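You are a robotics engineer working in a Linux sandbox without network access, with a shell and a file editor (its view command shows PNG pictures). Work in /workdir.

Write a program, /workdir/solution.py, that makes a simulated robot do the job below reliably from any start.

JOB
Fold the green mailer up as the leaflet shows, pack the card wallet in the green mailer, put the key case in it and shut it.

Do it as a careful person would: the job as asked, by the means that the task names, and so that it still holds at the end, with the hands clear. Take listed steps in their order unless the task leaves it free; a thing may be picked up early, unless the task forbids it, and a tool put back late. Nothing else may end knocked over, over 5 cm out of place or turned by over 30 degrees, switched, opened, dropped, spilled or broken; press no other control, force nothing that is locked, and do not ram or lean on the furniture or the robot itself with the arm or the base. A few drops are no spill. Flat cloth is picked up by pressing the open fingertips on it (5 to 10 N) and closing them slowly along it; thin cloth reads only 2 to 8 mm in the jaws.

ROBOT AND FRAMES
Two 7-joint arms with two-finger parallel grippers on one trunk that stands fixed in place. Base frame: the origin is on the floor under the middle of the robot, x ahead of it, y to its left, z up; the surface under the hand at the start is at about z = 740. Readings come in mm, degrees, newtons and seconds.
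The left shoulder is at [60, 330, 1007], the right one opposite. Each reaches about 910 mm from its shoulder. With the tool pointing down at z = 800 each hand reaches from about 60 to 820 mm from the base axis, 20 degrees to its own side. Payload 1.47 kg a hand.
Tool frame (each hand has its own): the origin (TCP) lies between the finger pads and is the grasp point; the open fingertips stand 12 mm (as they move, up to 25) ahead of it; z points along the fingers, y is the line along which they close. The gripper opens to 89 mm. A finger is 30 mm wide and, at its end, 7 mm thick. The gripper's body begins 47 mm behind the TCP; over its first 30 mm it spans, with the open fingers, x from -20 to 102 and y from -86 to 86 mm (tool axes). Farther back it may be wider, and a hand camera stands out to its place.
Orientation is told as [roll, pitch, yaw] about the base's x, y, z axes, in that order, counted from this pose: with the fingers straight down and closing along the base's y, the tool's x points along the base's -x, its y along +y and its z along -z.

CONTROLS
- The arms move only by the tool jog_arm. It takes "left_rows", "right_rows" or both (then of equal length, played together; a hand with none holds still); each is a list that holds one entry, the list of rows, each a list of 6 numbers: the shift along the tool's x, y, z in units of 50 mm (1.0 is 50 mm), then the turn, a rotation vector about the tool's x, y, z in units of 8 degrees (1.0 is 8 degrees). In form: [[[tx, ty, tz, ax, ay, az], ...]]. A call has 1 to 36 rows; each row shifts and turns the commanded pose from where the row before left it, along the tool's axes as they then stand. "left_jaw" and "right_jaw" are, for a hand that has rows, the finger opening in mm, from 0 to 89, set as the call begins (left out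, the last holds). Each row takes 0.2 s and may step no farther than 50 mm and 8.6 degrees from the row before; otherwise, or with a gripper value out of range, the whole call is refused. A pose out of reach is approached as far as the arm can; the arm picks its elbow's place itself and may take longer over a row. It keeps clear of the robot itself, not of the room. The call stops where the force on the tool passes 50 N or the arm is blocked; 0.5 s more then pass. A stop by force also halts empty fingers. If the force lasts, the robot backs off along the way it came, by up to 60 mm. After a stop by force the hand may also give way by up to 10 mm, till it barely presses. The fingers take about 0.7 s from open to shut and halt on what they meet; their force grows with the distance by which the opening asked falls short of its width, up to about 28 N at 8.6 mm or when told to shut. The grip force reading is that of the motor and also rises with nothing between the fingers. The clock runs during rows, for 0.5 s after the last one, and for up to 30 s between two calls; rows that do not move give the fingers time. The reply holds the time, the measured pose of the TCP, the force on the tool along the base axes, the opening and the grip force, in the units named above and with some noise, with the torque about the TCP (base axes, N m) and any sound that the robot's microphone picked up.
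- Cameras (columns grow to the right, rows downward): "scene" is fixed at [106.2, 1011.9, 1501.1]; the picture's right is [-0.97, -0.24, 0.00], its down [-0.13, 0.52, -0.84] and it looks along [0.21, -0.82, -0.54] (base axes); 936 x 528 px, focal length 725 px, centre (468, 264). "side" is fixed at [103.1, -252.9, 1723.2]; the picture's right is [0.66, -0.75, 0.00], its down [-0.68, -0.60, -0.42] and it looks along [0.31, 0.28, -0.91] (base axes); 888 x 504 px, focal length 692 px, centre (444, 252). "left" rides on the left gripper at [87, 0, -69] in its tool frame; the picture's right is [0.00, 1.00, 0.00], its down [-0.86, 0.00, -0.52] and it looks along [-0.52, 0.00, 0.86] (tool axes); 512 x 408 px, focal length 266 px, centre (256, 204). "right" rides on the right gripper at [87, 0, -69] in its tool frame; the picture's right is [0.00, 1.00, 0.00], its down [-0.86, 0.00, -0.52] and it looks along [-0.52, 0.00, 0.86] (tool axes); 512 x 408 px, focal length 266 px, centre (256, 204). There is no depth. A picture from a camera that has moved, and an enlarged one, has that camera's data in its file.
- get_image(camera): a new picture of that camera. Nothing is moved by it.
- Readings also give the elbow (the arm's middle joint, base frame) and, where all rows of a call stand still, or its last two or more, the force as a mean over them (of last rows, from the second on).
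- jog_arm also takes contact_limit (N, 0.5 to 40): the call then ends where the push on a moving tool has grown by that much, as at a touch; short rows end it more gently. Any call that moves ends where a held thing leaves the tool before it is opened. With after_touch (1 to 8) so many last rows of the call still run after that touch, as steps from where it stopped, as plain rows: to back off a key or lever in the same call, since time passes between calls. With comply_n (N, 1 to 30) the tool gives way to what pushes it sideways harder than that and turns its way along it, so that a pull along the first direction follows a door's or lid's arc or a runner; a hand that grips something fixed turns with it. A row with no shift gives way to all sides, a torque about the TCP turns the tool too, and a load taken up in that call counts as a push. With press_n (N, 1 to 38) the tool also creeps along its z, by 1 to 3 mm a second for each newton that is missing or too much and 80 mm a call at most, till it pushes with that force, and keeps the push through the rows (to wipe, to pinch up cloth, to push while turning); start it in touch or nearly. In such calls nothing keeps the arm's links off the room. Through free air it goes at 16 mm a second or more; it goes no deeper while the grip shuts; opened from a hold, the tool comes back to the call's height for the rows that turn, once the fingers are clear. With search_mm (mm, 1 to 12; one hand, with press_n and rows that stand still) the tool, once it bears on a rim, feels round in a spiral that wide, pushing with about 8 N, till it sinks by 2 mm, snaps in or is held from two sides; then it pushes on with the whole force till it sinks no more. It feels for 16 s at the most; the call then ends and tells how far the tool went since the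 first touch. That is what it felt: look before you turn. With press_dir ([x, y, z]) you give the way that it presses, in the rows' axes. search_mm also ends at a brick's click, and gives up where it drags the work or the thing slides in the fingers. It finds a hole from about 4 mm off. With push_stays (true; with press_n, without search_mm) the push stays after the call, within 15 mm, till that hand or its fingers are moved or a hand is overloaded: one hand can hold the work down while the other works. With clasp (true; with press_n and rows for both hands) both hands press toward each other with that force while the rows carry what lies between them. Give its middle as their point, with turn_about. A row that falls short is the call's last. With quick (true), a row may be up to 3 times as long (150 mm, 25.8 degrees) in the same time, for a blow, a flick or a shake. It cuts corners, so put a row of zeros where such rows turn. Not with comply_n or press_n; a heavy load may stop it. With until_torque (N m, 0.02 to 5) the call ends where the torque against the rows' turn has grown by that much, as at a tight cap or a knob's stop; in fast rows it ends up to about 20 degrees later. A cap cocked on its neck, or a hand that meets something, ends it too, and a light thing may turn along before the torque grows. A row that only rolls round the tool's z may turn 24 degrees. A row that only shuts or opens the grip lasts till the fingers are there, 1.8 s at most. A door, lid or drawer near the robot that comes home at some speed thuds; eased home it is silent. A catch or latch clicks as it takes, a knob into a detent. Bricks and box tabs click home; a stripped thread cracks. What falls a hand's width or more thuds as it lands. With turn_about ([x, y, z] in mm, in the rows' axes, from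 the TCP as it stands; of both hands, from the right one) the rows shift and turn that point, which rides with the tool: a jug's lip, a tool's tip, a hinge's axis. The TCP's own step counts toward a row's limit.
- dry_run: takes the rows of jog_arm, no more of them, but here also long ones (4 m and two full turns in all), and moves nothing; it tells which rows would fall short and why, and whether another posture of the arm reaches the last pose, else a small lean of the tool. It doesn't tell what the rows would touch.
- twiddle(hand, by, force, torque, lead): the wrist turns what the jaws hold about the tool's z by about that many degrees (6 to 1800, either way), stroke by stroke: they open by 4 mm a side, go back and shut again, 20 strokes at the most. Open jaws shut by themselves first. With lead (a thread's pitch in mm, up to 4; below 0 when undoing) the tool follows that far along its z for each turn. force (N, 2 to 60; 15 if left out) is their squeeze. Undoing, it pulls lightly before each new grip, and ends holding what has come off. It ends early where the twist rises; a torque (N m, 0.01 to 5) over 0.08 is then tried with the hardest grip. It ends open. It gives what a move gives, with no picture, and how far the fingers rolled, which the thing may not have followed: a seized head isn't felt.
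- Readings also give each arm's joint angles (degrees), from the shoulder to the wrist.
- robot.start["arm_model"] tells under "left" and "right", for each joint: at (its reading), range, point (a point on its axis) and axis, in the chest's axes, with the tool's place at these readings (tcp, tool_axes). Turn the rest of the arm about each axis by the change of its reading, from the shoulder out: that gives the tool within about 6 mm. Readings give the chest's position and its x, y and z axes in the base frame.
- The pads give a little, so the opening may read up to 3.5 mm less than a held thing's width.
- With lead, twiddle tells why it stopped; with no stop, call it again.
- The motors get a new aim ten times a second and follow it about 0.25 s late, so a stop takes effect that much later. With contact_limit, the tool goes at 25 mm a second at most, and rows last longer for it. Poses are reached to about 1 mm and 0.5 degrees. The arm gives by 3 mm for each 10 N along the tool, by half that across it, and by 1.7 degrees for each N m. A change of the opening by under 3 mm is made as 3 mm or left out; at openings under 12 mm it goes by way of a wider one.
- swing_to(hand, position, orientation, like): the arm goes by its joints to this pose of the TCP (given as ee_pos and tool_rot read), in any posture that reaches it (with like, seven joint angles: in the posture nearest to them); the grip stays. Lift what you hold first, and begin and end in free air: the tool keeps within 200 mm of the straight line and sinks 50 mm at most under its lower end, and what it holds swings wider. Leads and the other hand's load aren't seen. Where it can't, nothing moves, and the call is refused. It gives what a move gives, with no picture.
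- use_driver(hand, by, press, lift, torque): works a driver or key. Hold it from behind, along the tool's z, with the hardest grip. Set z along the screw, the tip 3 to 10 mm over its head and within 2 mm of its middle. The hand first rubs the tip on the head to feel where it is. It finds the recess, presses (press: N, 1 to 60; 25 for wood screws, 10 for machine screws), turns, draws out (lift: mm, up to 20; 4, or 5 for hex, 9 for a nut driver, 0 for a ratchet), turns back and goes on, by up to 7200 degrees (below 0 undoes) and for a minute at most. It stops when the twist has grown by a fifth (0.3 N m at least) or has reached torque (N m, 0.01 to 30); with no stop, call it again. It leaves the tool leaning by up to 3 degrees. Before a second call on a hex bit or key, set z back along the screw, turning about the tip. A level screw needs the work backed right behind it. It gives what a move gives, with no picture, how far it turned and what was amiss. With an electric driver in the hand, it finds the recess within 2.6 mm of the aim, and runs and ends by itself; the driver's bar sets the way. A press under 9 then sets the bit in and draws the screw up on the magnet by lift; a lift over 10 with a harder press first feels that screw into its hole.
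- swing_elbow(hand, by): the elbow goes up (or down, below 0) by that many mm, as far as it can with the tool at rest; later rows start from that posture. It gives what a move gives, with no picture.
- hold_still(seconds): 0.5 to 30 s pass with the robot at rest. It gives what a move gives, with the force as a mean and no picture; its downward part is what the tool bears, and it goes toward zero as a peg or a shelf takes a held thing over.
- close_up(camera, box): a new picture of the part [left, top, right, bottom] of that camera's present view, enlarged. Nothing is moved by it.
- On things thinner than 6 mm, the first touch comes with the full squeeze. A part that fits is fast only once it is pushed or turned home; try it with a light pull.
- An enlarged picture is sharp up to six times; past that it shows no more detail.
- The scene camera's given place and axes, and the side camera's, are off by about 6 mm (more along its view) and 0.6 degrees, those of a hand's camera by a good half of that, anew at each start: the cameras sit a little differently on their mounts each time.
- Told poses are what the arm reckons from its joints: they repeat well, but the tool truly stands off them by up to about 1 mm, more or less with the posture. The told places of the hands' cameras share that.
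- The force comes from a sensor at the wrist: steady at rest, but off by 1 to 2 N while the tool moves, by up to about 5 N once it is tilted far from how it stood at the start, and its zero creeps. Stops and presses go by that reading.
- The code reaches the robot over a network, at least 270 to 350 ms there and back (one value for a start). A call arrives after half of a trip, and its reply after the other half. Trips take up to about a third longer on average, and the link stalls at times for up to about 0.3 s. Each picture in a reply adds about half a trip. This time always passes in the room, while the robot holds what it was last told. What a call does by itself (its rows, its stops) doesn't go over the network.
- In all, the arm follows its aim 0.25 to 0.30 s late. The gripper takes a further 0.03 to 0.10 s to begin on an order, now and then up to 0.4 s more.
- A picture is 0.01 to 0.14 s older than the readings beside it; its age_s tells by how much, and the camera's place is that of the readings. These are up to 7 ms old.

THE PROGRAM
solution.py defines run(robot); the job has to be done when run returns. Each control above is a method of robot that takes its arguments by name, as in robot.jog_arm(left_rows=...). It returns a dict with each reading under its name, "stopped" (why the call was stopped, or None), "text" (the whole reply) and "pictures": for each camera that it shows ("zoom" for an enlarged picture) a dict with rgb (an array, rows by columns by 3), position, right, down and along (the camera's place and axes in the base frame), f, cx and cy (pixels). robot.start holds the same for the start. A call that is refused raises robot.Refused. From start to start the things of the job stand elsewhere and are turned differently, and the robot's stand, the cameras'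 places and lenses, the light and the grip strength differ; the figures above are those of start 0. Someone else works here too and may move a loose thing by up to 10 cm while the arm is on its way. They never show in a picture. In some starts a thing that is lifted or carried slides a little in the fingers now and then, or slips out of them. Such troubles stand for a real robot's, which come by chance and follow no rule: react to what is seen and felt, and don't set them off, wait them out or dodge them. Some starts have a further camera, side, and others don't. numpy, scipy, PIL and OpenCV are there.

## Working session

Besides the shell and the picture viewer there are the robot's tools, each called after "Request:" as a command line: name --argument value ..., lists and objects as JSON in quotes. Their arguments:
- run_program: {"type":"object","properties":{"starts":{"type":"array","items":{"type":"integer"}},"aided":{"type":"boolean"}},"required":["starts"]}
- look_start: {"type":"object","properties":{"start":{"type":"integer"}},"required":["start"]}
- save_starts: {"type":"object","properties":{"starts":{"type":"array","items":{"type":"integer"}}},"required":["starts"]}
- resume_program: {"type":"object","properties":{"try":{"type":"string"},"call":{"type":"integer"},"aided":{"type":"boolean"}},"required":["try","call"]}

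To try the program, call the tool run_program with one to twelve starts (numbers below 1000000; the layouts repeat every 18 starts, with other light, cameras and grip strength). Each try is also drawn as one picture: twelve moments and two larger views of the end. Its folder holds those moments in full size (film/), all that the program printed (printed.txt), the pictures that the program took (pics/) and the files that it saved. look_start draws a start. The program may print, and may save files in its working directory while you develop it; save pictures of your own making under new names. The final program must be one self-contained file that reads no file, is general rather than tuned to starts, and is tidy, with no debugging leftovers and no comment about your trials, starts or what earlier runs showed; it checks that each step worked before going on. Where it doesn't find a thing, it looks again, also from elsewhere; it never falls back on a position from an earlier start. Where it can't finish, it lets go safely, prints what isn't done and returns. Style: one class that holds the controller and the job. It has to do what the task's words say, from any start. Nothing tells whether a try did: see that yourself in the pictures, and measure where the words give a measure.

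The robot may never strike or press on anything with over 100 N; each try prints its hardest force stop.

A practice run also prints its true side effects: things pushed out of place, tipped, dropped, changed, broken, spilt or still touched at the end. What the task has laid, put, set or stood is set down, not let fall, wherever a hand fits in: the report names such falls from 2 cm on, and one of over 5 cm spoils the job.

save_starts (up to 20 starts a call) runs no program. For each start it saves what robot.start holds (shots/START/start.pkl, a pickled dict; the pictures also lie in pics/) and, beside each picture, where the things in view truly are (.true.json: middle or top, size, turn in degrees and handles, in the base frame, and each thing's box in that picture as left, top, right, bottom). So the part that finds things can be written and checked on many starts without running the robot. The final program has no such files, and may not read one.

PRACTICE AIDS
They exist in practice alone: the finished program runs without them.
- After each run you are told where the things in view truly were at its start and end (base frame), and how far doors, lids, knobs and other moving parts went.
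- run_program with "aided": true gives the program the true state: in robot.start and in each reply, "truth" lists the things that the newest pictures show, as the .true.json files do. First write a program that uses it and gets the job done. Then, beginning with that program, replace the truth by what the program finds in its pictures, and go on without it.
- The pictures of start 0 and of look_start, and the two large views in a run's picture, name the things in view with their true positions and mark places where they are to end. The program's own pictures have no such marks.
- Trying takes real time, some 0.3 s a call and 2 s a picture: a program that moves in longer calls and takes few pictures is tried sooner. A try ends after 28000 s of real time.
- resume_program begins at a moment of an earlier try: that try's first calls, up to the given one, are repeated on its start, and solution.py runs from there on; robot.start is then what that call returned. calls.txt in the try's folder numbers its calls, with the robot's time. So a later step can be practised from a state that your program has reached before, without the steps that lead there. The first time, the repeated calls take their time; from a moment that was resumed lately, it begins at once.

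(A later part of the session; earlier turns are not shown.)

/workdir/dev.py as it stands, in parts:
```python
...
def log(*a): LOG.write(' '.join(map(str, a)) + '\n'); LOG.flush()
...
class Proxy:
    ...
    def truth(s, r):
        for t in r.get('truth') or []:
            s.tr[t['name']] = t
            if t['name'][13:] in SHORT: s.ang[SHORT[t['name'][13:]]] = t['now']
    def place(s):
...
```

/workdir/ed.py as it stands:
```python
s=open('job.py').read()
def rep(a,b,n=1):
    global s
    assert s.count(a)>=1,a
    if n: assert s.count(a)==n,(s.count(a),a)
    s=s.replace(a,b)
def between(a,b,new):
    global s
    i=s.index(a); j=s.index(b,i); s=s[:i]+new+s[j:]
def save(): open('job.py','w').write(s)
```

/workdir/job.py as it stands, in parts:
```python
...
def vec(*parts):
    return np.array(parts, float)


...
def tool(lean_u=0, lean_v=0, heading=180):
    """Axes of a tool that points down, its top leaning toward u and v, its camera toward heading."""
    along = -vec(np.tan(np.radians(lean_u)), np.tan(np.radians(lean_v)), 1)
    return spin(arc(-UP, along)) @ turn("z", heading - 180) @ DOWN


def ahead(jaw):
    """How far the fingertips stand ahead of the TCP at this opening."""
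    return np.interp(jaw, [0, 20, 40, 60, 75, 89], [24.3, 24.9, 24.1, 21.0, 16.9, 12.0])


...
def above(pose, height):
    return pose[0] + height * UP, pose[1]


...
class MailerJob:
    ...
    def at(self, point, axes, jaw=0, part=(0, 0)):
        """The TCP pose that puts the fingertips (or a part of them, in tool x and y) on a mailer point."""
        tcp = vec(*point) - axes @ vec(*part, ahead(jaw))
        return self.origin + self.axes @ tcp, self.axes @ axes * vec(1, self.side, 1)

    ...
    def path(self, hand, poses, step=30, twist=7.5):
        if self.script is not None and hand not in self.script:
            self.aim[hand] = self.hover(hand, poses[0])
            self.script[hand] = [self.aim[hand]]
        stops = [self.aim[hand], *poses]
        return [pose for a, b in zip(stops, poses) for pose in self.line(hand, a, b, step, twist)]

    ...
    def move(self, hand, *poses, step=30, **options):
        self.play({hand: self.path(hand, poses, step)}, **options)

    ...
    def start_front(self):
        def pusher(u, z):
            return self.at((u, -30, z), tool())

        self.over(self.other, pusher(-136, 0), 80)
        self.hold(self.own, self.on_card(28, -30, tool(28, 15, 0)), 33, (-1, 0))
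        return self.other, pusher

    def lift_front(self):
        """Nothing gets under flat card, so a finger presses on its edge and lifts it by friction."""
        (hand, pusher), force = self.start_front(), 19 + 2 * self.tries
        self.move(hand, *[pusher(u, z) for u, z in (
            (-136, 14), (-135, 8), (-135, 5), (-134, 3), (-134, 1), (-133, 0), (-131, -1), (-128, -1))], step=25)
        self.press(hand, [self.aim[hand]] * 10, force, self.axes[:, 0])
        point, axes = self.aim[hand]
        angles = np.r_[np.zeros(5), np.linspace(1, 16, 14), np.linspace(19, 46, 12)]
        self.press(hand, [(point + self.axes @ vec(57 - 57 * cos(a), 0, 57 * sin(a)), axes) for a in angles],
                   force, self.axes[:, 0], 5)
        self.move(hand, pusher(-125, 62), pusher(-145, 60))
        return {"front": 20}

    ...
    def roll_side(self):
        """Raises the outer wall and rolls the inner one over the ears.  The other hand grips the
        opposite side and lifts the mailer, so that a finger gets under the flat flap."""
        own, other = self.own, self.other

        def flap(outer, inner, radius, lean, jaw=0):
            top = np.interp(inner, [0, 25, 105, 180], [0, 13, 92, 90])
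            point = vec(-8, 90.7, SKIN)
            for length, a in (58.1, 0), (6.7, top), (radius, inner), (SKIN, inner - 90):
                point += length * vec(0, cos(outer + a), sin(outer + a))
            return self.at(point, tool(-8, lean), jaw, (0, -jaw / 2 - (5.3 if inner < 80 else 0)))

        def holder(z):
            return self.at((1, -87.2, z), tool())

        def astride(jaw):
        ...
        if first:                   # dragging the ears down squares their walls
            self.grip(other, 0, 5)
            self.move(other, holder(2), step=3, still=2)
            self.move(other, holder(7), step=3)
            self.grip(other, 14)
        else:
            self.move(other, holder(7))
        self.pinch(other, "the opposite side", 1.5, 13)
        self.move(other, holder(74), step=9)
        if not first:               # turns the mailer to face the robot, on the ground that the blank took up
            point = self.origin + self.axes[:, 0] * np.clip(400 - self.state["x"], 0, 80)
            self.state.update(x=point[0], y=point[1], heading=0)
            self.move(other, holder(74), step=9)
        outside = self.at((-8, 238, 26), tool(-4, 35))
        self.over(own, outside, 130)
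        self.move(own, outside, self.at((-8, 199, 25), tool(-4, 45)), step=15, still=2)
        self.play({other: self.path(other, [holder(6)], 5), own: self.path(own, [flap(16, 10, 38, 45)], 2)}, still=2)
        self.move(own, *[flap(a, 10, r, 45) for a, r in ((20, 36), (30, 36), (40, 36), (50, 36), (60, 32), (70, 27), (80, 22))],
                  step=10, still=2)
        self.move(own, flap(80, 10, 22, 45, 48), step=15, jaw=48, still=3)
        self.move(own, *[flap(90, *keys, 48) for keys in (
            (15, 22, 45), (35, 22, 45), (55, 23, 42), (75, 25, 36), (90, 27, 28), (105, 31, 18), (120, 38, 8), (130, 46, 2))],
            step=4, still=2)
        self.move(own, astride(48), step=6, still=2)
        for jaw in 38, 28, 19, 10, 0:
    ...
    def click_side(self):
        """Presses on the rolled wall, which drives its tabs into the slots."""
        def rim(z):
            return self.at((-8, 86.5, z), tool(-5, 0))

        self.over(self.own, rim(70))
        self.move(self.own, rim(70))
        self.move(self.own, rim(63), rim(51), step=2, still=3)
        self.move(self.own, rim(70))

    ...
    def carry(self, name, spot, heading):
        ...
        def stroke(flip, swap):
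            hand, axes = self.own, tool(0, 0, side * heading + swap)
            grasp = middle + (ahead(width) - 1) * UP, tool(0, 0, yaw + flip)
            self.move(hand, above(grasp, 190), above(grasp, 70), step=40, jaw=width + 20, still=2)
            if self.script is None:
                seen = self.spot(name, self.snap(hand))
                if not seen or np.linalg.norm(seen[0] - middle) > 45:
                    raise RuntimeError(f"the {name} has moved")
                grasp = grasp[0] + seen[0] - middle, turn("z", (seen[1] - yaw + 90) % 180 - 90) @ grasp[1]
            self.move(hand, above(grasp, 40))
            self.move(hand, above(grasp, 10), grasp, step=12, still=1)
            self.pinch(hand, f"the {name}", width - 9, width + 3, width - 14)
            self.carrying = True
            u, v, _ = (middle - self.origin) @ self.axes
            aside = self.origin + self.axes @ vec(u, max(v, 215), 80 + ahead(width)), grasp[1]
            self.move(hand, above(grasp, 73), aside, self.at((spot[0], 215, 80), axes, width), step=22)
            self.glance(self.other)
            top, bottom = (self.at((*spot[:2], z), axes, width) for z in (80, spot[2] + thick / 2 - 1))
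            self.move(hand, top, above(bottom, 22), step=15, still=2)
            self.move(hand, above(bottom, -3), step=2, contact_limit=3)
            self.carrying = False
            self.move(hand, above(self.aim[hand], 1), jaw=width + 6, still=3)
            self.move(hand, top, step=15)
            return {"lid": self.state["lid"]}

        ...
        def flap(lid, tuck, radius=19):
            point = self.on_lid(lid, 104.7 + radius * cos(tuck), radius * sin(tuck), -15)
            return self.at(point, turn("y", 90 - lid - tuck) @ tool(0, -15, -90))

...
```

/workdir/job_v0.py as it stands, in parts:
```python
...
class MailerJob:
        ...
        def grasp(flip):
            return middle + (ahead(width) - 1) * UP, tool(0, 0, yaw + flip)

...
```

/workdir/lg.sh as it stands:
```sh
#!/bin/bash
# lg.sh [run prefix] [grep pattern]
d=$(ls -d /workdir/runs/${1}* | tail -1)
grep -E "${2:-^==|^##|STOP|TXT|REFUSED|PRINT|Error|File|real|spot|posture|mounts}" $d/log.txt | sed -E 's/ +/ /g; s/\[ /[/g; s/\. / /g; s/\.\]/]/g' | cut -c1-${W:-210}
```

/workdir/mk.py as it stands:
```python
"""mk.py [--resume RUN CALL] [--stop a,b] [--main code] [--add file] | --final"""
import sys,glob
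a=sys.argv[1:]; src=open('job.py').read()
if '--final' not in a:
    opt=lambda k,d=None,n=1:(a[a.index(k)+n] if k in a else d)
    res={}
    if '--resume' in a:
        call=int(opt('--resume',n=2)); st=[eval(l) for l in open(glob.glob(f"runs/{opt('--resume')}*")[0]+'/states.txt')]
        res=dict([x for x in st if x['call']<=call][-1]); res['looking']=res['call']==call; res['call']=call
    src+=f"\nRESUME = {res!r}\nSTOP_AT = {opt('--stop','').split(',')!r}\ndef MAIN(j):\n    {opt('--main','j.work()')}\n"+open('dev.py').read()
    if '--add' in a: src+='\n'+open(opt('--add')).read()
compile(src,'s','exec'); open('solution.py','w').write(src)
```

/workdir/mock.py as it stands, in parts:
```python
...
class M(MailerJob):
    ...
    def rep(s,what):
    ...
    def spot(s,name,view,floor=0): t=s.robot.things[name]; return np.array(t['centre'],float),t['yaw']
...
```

Request:
run_program --starts '[0,18]' --aided true

```text
start 0: the program ran to its end; ended at 242 s after 119 calls; force stops 5, the hardest at 54 N; side effects: none; picture: runs/052_start0/film.png
truly, at the start (base frame, mm): green mailer middle [333.0, -56.0, 741.0], turned -60.0 degrees; card wallet middle [410.0, 237.0, 748.0], turned 119.0 degrees; green mailer inside top [337.0, -54.0, 743.0], turned -60.0 degrees; key case middle [569.0, -315.0, 748.0], turned -119.0 degrees; green mailer left lid wing middle [426.0, 114.0, 741.0], turned to 0.0 degrees (shut 90.0, open 0.0); green mailer left back ear middle [349.0, 81.0, 741.0], turned to 0.0 degrees (shut 90.0, open 0.0); green mailer lid middle [476.0, 26.0, 741.0], turned to -0.0 degrees (shut 90.0, open 0.0); green mailer tuck flap middle [543.0, 65.0, 741.0], turned to -0.0 degrees (shut 90.0, open 0.0); green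 mailer right inner wall middle [425.0, -215.0, 741.0], turned to 0.0 degrees (shut 90.0, open 0.0); thread reel middle [510.0, 315.0, 764.0], turned -90.0 degrees; green mailer back wall middle [405.0, -14.0, 741.0], turned to -0.0 degrees (shut 90.0, open 0.0); green mailer right wall top middle [409.0, -188.0, 741.0], turned to 0.0 degrees (shut 90.0, open 0.0); leather jaw cover middle [415.0, 325.0, 751.0], turned -102.0 degrees; green mailer right outer wall middle [393.0, -160.0, 741.0], turned to -0.0 degrees (shut 90.0, open 0.0); green mailer left outer wall middle [274.0, 49.0, 741.0], turned to -0.0 degrees (shut 90.0, open 0.0); green mailer left wall top middle [257.0, 77.0, 741.0], turned to 0.0 degrees (shut 90.0, open 0.0)
truly, at the end (base frame, mm): green mailer middle [326.0, -54.0, 742.0], turned -64.0 degrees; card wallet middle [410.0, 237.0, 748.0], turned 119.0 degrees; green mailer inside top [330.0, -52.0, 743.0], turned -64.0 degrees; key case middle [569.0, -315.0, 748.0], turned -119.0 degrees; green mailer front wall middle [252.0, -91.0, 742.0], turned to 0.0 degrees (shut 90.0, open 0.0); green mailer right front ear middle [302.0, -190.0, 742.0], turned to 0.0 degrees (shut 90.0, open 0.0); green mailer back wall middle [401.0, -17.0, 742.0], turned to 0.0 degrees (shut 90.0, open 0.0); green mailer right back ear middle [448.0, -118.0, 742.0], turned to 0.1 degrees (shut 90.0, open 0.0); green mailer right outer wall middle [379.0, -162.0, 742.0], turned to 0.0 degrees (shut 90.0, open 0.0); green mailer left front ear middle [204.0, 10.0, 742.0], turned to 0.0 degrees (shut 90.0, open 0.0); green mailer lid middle [474.0, 18.0, 742.0], turned to -0.0 degrees (shut 90.0, open 0.0); green mailer right wall top middle [393.0, -191.0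, 742.0], turned to -0.0 degrees (shut 90.0, open 0.0); green mailer left back ear middle [350.0, 82.0, 742.0], turned to 0.1 degrees (shut 90.0, open 0.0); green mailer left outer wall middle [273.0, 54.0, 742.0], turned to 0.0 degrees (shut 90.0, open 0.0); green mailer right lid wing middle [519.0, -72.0, 742.0], turned to 0.0 degrees (shut 90.0, open 0.0); green mailer right inner wall middle [407.0, -219.0, 742.0], turned to -0.0 degrees (shut 90.0, open 0.0)
truly, parts that move: green mailer left lid wing turns from 90 (shut) to 0 (open) degrees: 0 at the start, 0 to 0 on the way, 0 at the end; green mailer left back ear turns from 90 (shut) to 0 (open) degrees: 0 at the start, 0 to 0.1 on the way, 0.1 at the end; green mailer lid turns from 90 (shut) to 0 (open) degrees: -0 at the start, -0 to -0 on the way, -0 at the end; green mailer tuck flap turns from 90 (shut) to 0 (open) degrees: -0 at the start, -0 to -0 on the way, -0 at the end; green mailer right inner wall turns from 90 (shut) to 0 (open) degrees: 0 at the start, 0 to 0 on the way, -0 at the end; green mailer back wall turns from 90 (shut) to 0 (open) degrees: -0 at the start, -0 to -0 on the way, 0 at the end; green mailer right wall top turns from 90 (shut) to 0 (open) degrees: 0 at the start, 0 to 0 on the way, -0 at the end; green mailer right outer wall turns from 90 (shut) to 0 (open) degrees: -0 at the start, -0 to -0 on the way, 0 at the end

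start 18: the program ran to its end; ended at 231 s after 116 calls; force stops 6, the hardest at 53 N; side effects: none; picture: runs/052_start18/film.png
truly, at the start (base frame, mm): green mailer middle [333.0, -56.0, 741.0], turned -60.0 degrees; card wallet middle [410.0, 237.0, 748.0], turned 119.0 degrees; green mailer inside top [337.0, -54.0, 743.0], turned -60.0 degrees; key case middle [569.0, -315.0, 748.0], turned -119.0 degrees; green mailer left lid wing middle [426.0, 114.0, 741.0], turned to 0.0 degrees (shut 90.0, open 0.0); green mailer right inner wall middle [425.0, -215.0, 741.0], turned to 0.0 degrees (shut 90.0, open 0.0); green mailer lid middle [476.0, 26.0, 741.0], turned to -0.0 degrees (shut 90.0, open 0.0); green mailer right wall top middle [409.0, -188.0, 741.0], turned to 0.0 degrees (shut 90.0, open 0.0); green mailer left back ear middle [349.0, 81.0, 741.0], turned to 0.0 degrees (shut 90.0, open 0.0); green mailer tuck flap middle [543.0, 65.0, 741.0], turned to -0.0 degrees (shut 90.0, open 0.0); green mailer back wall middle [405.0, -14.0, 741.0], turned to -0.0 degrees (shut 90.0, open 0.0); green mailer right outer wall middle [393.0, -160.0, 741.0], turned to -0.0 degrees (shut 90.0, open 0.0); green mailer right front ear middle [317.0, -193.0, 741.0], turned to -0.0 degrees (shut 90.0, open 0.0); thread reel middle [510.0, 315.0, 764.0], turned -90.0 degrees; green mailer right back ear middle [459.0, -111.0, 741.0], turned to 0.0 degrees (shut 90.0, open 0.0); green mailer left outer wall middle [274.0, 49.0, 741.0], turned to -0.0 degrees (shut 90.0, open 0.0)
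truly, at the end (base frame, mm): green mailer middle [319.0, -57.0, 742.0], turned -63.0 degrees; card wallet middle [410.0, 237.0, 748.0], turned 119.0 degrees; green mailer inside top [323.0, -56.0, 743.0], turned -63.0 degrees; key case middle [569.0, -315.0, 748.0], turned -119.0 degrees; green mailer back wall middle [394.0, -20.0, 741.0], turned to 0.0 degrees (shut 90.0, open 0.0); green mailer front wall middle [245.0, -94.0, 742.0], turned to 0.0 degrees (shut 90.0, open 0.0); green mailer right outer wall middle [373.0, -165.0, 742.0], turned to 0.0 degrees (shut 90.0, open 0.0); green mailer right back ear middle [442.0, -120.0, 742.0], turned to 0.0 degrees (shut 90.0, open 0.0); green mailer right front ear middle [296.0, -193.0, 742.0], turned to 0.0 degrees (shut 90.0, open 0.0); green mailer right wall top middle [387.0, -194.0, 742.0], turned to -0.0 degrees (shut 90.0, open 0.0); green mailer lid middle [466.0, 16.0, 742.0], turned to 0.0 degrees (shut 90.0, open 0.0); green mailer left back ear middle [343.0, 78.0, 742.0], turned to 0.0 degrees (shut 90.0, open 0.0); green mailer left outer wall middle [266.0, 50.0, 742.0], turned to 0.0 degrees (shut 90.0, open 0.0); green mailer left front ear middle [197.0, 5.0, 742.0], turned to 0.0 degrees (shut 90.0, open 0.0); green mailer right lid wing middle [512.0, -74.0, 742.0], turned to 0.0 degrees (shut 90.0, open 0.0); green mailer right inner wall middle [402.0, -222.0, 742.0], turned to -0.0 degrees (shut 90.0, open 0.0)
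truly, parts that move: green mailer left lid wing turns from 90 (shut) to 0 (open) degrees: 0 at the start, 0 to 0 on the way, 0 at the end; green mailer right inner wall turns from 90 (shut) to 0 (open) degrees: 0 at the start, 0 to 0 on the way, -0 at the end; green mailer lid turns from 90 (shut) to 0 (open) degrees: -0 at the start, -0 to -0 on the way, 0 at the end; green mailer right wall top turns from 90 (shut) to 0 (open) degrees: 0 at the start, 0 to 0 on the way, -0 at the end; green mailer left back ear turns from 90 (shut) to 0 (open) degrees: 0 at the start, 0 to 0 on the way, 0 at the end; green mailer tuck flap turns from 90 (shut) to 0 (open) degrees: -0 at the start, -0 to -0 on the way, -0 at the end; green mailer back wall turns from 90 (shut) to 0 (open) degrees: -0 at the start, -0 to -0 on the way, 0 at the end; green mailer right outer wall turns from 90 (shut) to 0 (open) degrees: -0 at the start, -0 to 0.1 on the way, 0 at the end
```

```bash
cd /workdir && for r in 052_start0 052_start18; do echo $r; W=170 ./lg.sh $r '^X|STOP|Error' | awk '/^X [0-9]/{printf "\n%s/%s:",$2,$7;n=0;next} /^X tip/{n++; sub(/^X tip/,""); sub(/tilt[-0-9.]+ /,""); if(n==3){sub(/.*H/,"H");sub(/ box.*/,"")}; printf " %s |",$0; next} /STOP/{printf " STOP %s",substr($0,1,75)}'; done
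```

```text
052_start0

15/3.5: [-127.5 -29.4 0.6] F[-14 -4 9] H[25.7 -30 8.6][9 4 26] box-0.9 A-0.0 | [-127 -29.2 7.4] F[-15 -2 -1] H[25.8 -30.1 8.6][10 4 26] box-0.9 A6.9 slip0.6 | H[25.7 -30.1 8.6][9 4 26] | STOP 18 jog_a t43 l[16.6 -23.9 9.5]F[-0 2 6]w0 STOP stopped in row 4 (left hand)
13/2: [-126.1 -29.6 0.4] F[-12 -2 8] H[28.4 -31.1 8.9][5 5 32] box0.0 A-0.0 | [-125.3 -29.3 6.9] F[-13 0 -1] H[28.5 -31.2 8.9][4 5 32] box0.9 A6.4 slip0.5 | H[28.4 -31.2 8.9][4 5 33] | STOP 37 jog_a t79 l[20.4 -24.6 9.6]F[-0 1 4]w0 STOP stopped in row 3 (left hand)
19/3.5: [-126.6 -29.5 0.5] F[-17 -5 10] H[28 -31.3 8.5][9 4 27] box0.0 A0.3 | [-124 -27.9 7.9] F[-17 0 -0] H[28.4 -31.2 8.5][9 5 29] box2.2 A7.3 slip0.7 | H[28.3 -31.2 8.5][8 5 29] | STOP 56 jog_a t115 l[16.3 -25.4 9.6]F[-0 2 5]w0 STOP stopped in row 4 (left hand
15/3.5: [-126.7 -29.6 0.6] F[-13 -3 10] H[28 -31.4 8.6][9 4 27] box0.0 A0.6 | [-125.2 -29.1 7.2] F[-15 -1 -1] H[28.1 -31.4 8.6][9 4 27] box0.5 A7.2 slip0.1 | H[28 -31.4 8.6][9 5 28] |
19/3.5: [-122.6 -28.7 0.5] F[-15 -3 9] H[19.3 -28 8.8][3 11 37] box4.5 A0.0 | [-115.1 -28.5 7.6] F[-17 -1 0] H[23.5 -29.3 8.8][6 7 34] box11.6 A6.3 slip1.4 | H[23.5 -29.4 8.8][5 7 33] | STOP 86 jog_a t177 l[20.2 -25.7 9.7]F[-0 2 5]w0 STOP stopped in row 3 (left hand
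15/3.5: [-127.6 -30.1 0.2] F[-14 2 11] H[27.8 -31.4 8.5][8 6 28] box-0.4 A0.2 | [-126.4 -31.4 6.3] F[-14 1 -1] H[28.1 -31.8 8.5][8 5 28] box-0.4 A6.1 slip0.2 | H[28.1 -31.9 8.5][8 5 28] | STOP 105 jog_a t213 l[17 -25.4 9.8]F[-0 2 5]w0 STOP stopped in row 4 (left hand)
13/2: [-126.4 -29.7 0.2] F[-12 1 11] H[28.5 -30.5 8.5][5 4 31] box0.0 A0.8 | [-125.4 -30.8 6 ] F[-13 4 -0] H[28.9 -30.8 8.5][5 4 31] box0.9 A6.5 slip-0.4 | H[28.9 -30.8 8.5][5 3 31] |052_start18

15/3.5: [-126.3 -29.1 0.3] F[-13 -2 11] H[28.2 -30.5 9.3][8 1 26] box0.0 A-0.0 | [-126 -29.2 6.3] F[-15 -2 -0] H[28.2 -30.4 9.3][8 1 26] box0.0 A5.8 slip0.5 | H[28.1 -30.5 9.3][8 1 26] | STOP 18 jog_a t45 l[16.7 -25.1 10.4]F[-1 1 5]w0 STOP stopped in row 4 (left hand
13/2: [-126.3 -29.9 0.5] F[-11 -3 8] H[28 -31.8 9.3][4 6 32] box0.0 A-0.0 | [-125.5 -29.6 7.3] F[-13 -2 -1] H[28.1 -31.8 9.3][4 6 32] box0.0 A6.8 slip0.6 | H[28.1 -31.9 9.3][4 4 32] | STOP 37 jog_a t82 l[21 -25.8 10.2]F[-0 2 6]w0 STOP stopped in row 4 (left hand):
19/3.5: [-126.1 -29.4 0.3] F[-17 -4 10] H[27.7 -30.6 9.2][7 5 30] box0.0 A0.7 | [-124.4 -28.3 7 ] F[-18 -1 -0] H[28.1 -30.8 9.2][8 5 30] box1.4 A7.0 slip0.1 | H[28.1 -30.9 9.2][7 5 30] | STOP 56 jog_a t118 l[17.2 -24.8 10.2]F[-1 2 5]w0 STOP stopped in row 4 (left han
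15/3.5: [-127.5 -29.8 0.5] F[-14 -5 9] H[27.6 -31.9 9.2][8 4 28] box-0.5 A-0.0 | [-126.8 -29.3 7.4] F[-15 -3 -0] H[27.8 -31.8 9.2][8 4 28] box-0.5 A6.7 slip0.8 | H[27.7 -31.9 9.2][8 4 29] | STOP 75 jog_a t154 l[16.9 -25 10.5]F[-1 2 6]w0 STOP stopped in row 3 (left hand)
13/2: [-126.8 -29.6 0.4] F[-12 -3 6] H[27.9 -31.2 9.4][3 4 32] box0.0 A0.2 | [-125.7 -28.9 8.5] F[-12 -0 -1] H[28.2 -31.2 9.4][4 4 32] box0.9 A7.9 slip0.7 | H[28.2 -31.2 9.4][3 4 32] | STOP 94 jog_a t190 l[20.7 -24.9 10.3]F[-1 1 4]w0 STOP stopped in row 3 (left han
19/3.5: [-126.1 -30 0.5] F[-17 -6 10] H[28.3 -31.2 9.4][8 4 29] box0.0 A0.6 | [-124 -28.5 7.3] F[-19 -2 -0] H[28.6 -31 9.4][8 5 29] box2.2 A7.2 slip0.2 | H[28.6 -31.1 9.4][8 4 27] | STOP 113 jog_a t227 l[16.9 -25.9 10.2]F[-1 2 6]w0 STOP stopped in row 3 (left ha
```

```bash
cd /workdir && cat > e1.py <<'EOF'
exec(open('ed.py').read())
rep("tool(28, 15, 0)), 33, (-1, 0))","tool(28, 15, 0)), 33, (-2.4, 0))")
rep("19 + 2 * self.tries","14 + 2 * self.tries")
rep("""        def holder(z):
            return self.at((1, -87.2, z), tool())
""","""        def holder(z, tilt=0):
            return self.at((1, -87.2, z), tool(0, -tilt))
""")
rep("""        self.move(other, holder(74), step=9)
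        if not first:""","""        self.move(other, holder(22, 1), holder(30, 4), holder(36, 7.5), step=4)
        if not first:""")
rep("self.move(other, holder(74), step=9)","self.move(other, holder(36, 7.5), step=8)")
rep("self.path(other, [holder(6)], 5), own: self.path(own, [flap(16, 10, 38, 45)], 2)}","self.path(other, [holder(6)], 3), own: self.path(own, [flap(16, 10, 38, 45)], 1.5)}")
rep("opposite side and lifts the mailer, so","opposite side and tips the mailer up, so")
rep("""        def rim(z):
            return self.at((-8, 86.5, z), tool(-5, 0))
""","""        def rim(z):
            return self.at(((-8, -24, 16, -8)[self.tries], 86.5, z), tool(-5, 0))
""")
rep("rim(63), rim(51), step=2","rim(63), rim(51 - 1.5 * self.tries), step=2")
rep("80 + ahead(width)), grasp[1]","90 + ahead(width)), grasp[1]")
rep("above(grasp, 73), aside, self.at((spot[0], 215, 80)","above(grasp, 83), aside, self.at((spot[0], 215, 90)")
rep("for z in (80, spot[2]","for z in (90, spot[2]")
save()
d=open('dev.py').read()
d=d.replace("""            s.tr[t['name']] = t
""","""            o = s.tr.get(t['name'])
            if o and not t['name'].startswith('green mailer ') and np.linalg.norm(vec(*o['centre']) - t['centre']) > 4 and t['name'] != 'green mailer': log('   MOVED', t['name'], vec(*t['centre']) - o['centre'], 'to', vec(*t['centre']), t.get('yaw'))
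            if o and t['name'] == 'green mailer' and np.linalg.norm(vec(*o['centre']) - t['centre']) > 15: log('   MOVED mailer', vec(*t['centre']) - o['centre'])
            s.tr[t['name']] = t
""")
open('dev.py','w').write(d)
EOF
python3 e1.py
(timeout 500 python3 mock.py 0 1 2 3 4 5 6 7 8 > /tmp/m1.txt 2>&1 &) ; timeout 500 python3 mock.py 9 10 11 12 13 14 15 16 17 > /tmp/m2.txt 2>&1; sleep 5; cat /tmp/m1.txt /tmp/m2.txt | grep -v '^done' | sed 's/ | stroke-1: card wallet:3//' | cut -c1-220; python3 mk.py
```

```text
0 th0 x391 y-23 t982 calls350 cpu38
1 th0 x396 y-65 t980 calls349 cpu35 | fold_ear-1: room3(r5@[830]) cost20
2 th0 x395 y-8 t977 calls348 cpu32 | crease_front+1: hands4
3 th0 x398 y-48 t976 calls349 cpu29
4 th0 x394 y66 t977 calls349 cpu30 | crease_front+1: hands3 arms113
5 th0 x435 y107 t985 calls350 cpu28
6 th0 x398 y-1 t981 calls349 cpu26 | fold_ear+1: cost17
7 th0 x451 y-2 t1053 calls388 cpu26 | roll_side-1: room3(r7@[366]) cost18
8 th0 x399 y-16 t976 calls349 cpu12 | fold_ear-1: room3(r5@[830]) cost19
9 th0 x400 y-14 t979 calls349 cpu35
10 th0 x397 y10 t977 calls349 cpu38 | roll_side-1: room3(r7@[871])
11 th0 x400 y17 t974 calls348 cpu30
12 th0 x391 y-39 t980 calls349 cpu31 | fold_ear-1: room3(r5@[830]) cost20
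13 th0 x447 y29 t977 calls349 cpu31
14 th0 x418 y-25 t977 calls349 cpu27 | crease_back-1: hands3
15 th0 x395 y-32 t973 calls348 cpu26 | roll_side-1: room3(r7@[880])
16 th0 x433 y20 t978 calls349 cpu25 | crease_back-1: hands4
17 th0 x478 y4 t1060 calls388 cpu13 | roll_side-1: room3(r7@[880])
```

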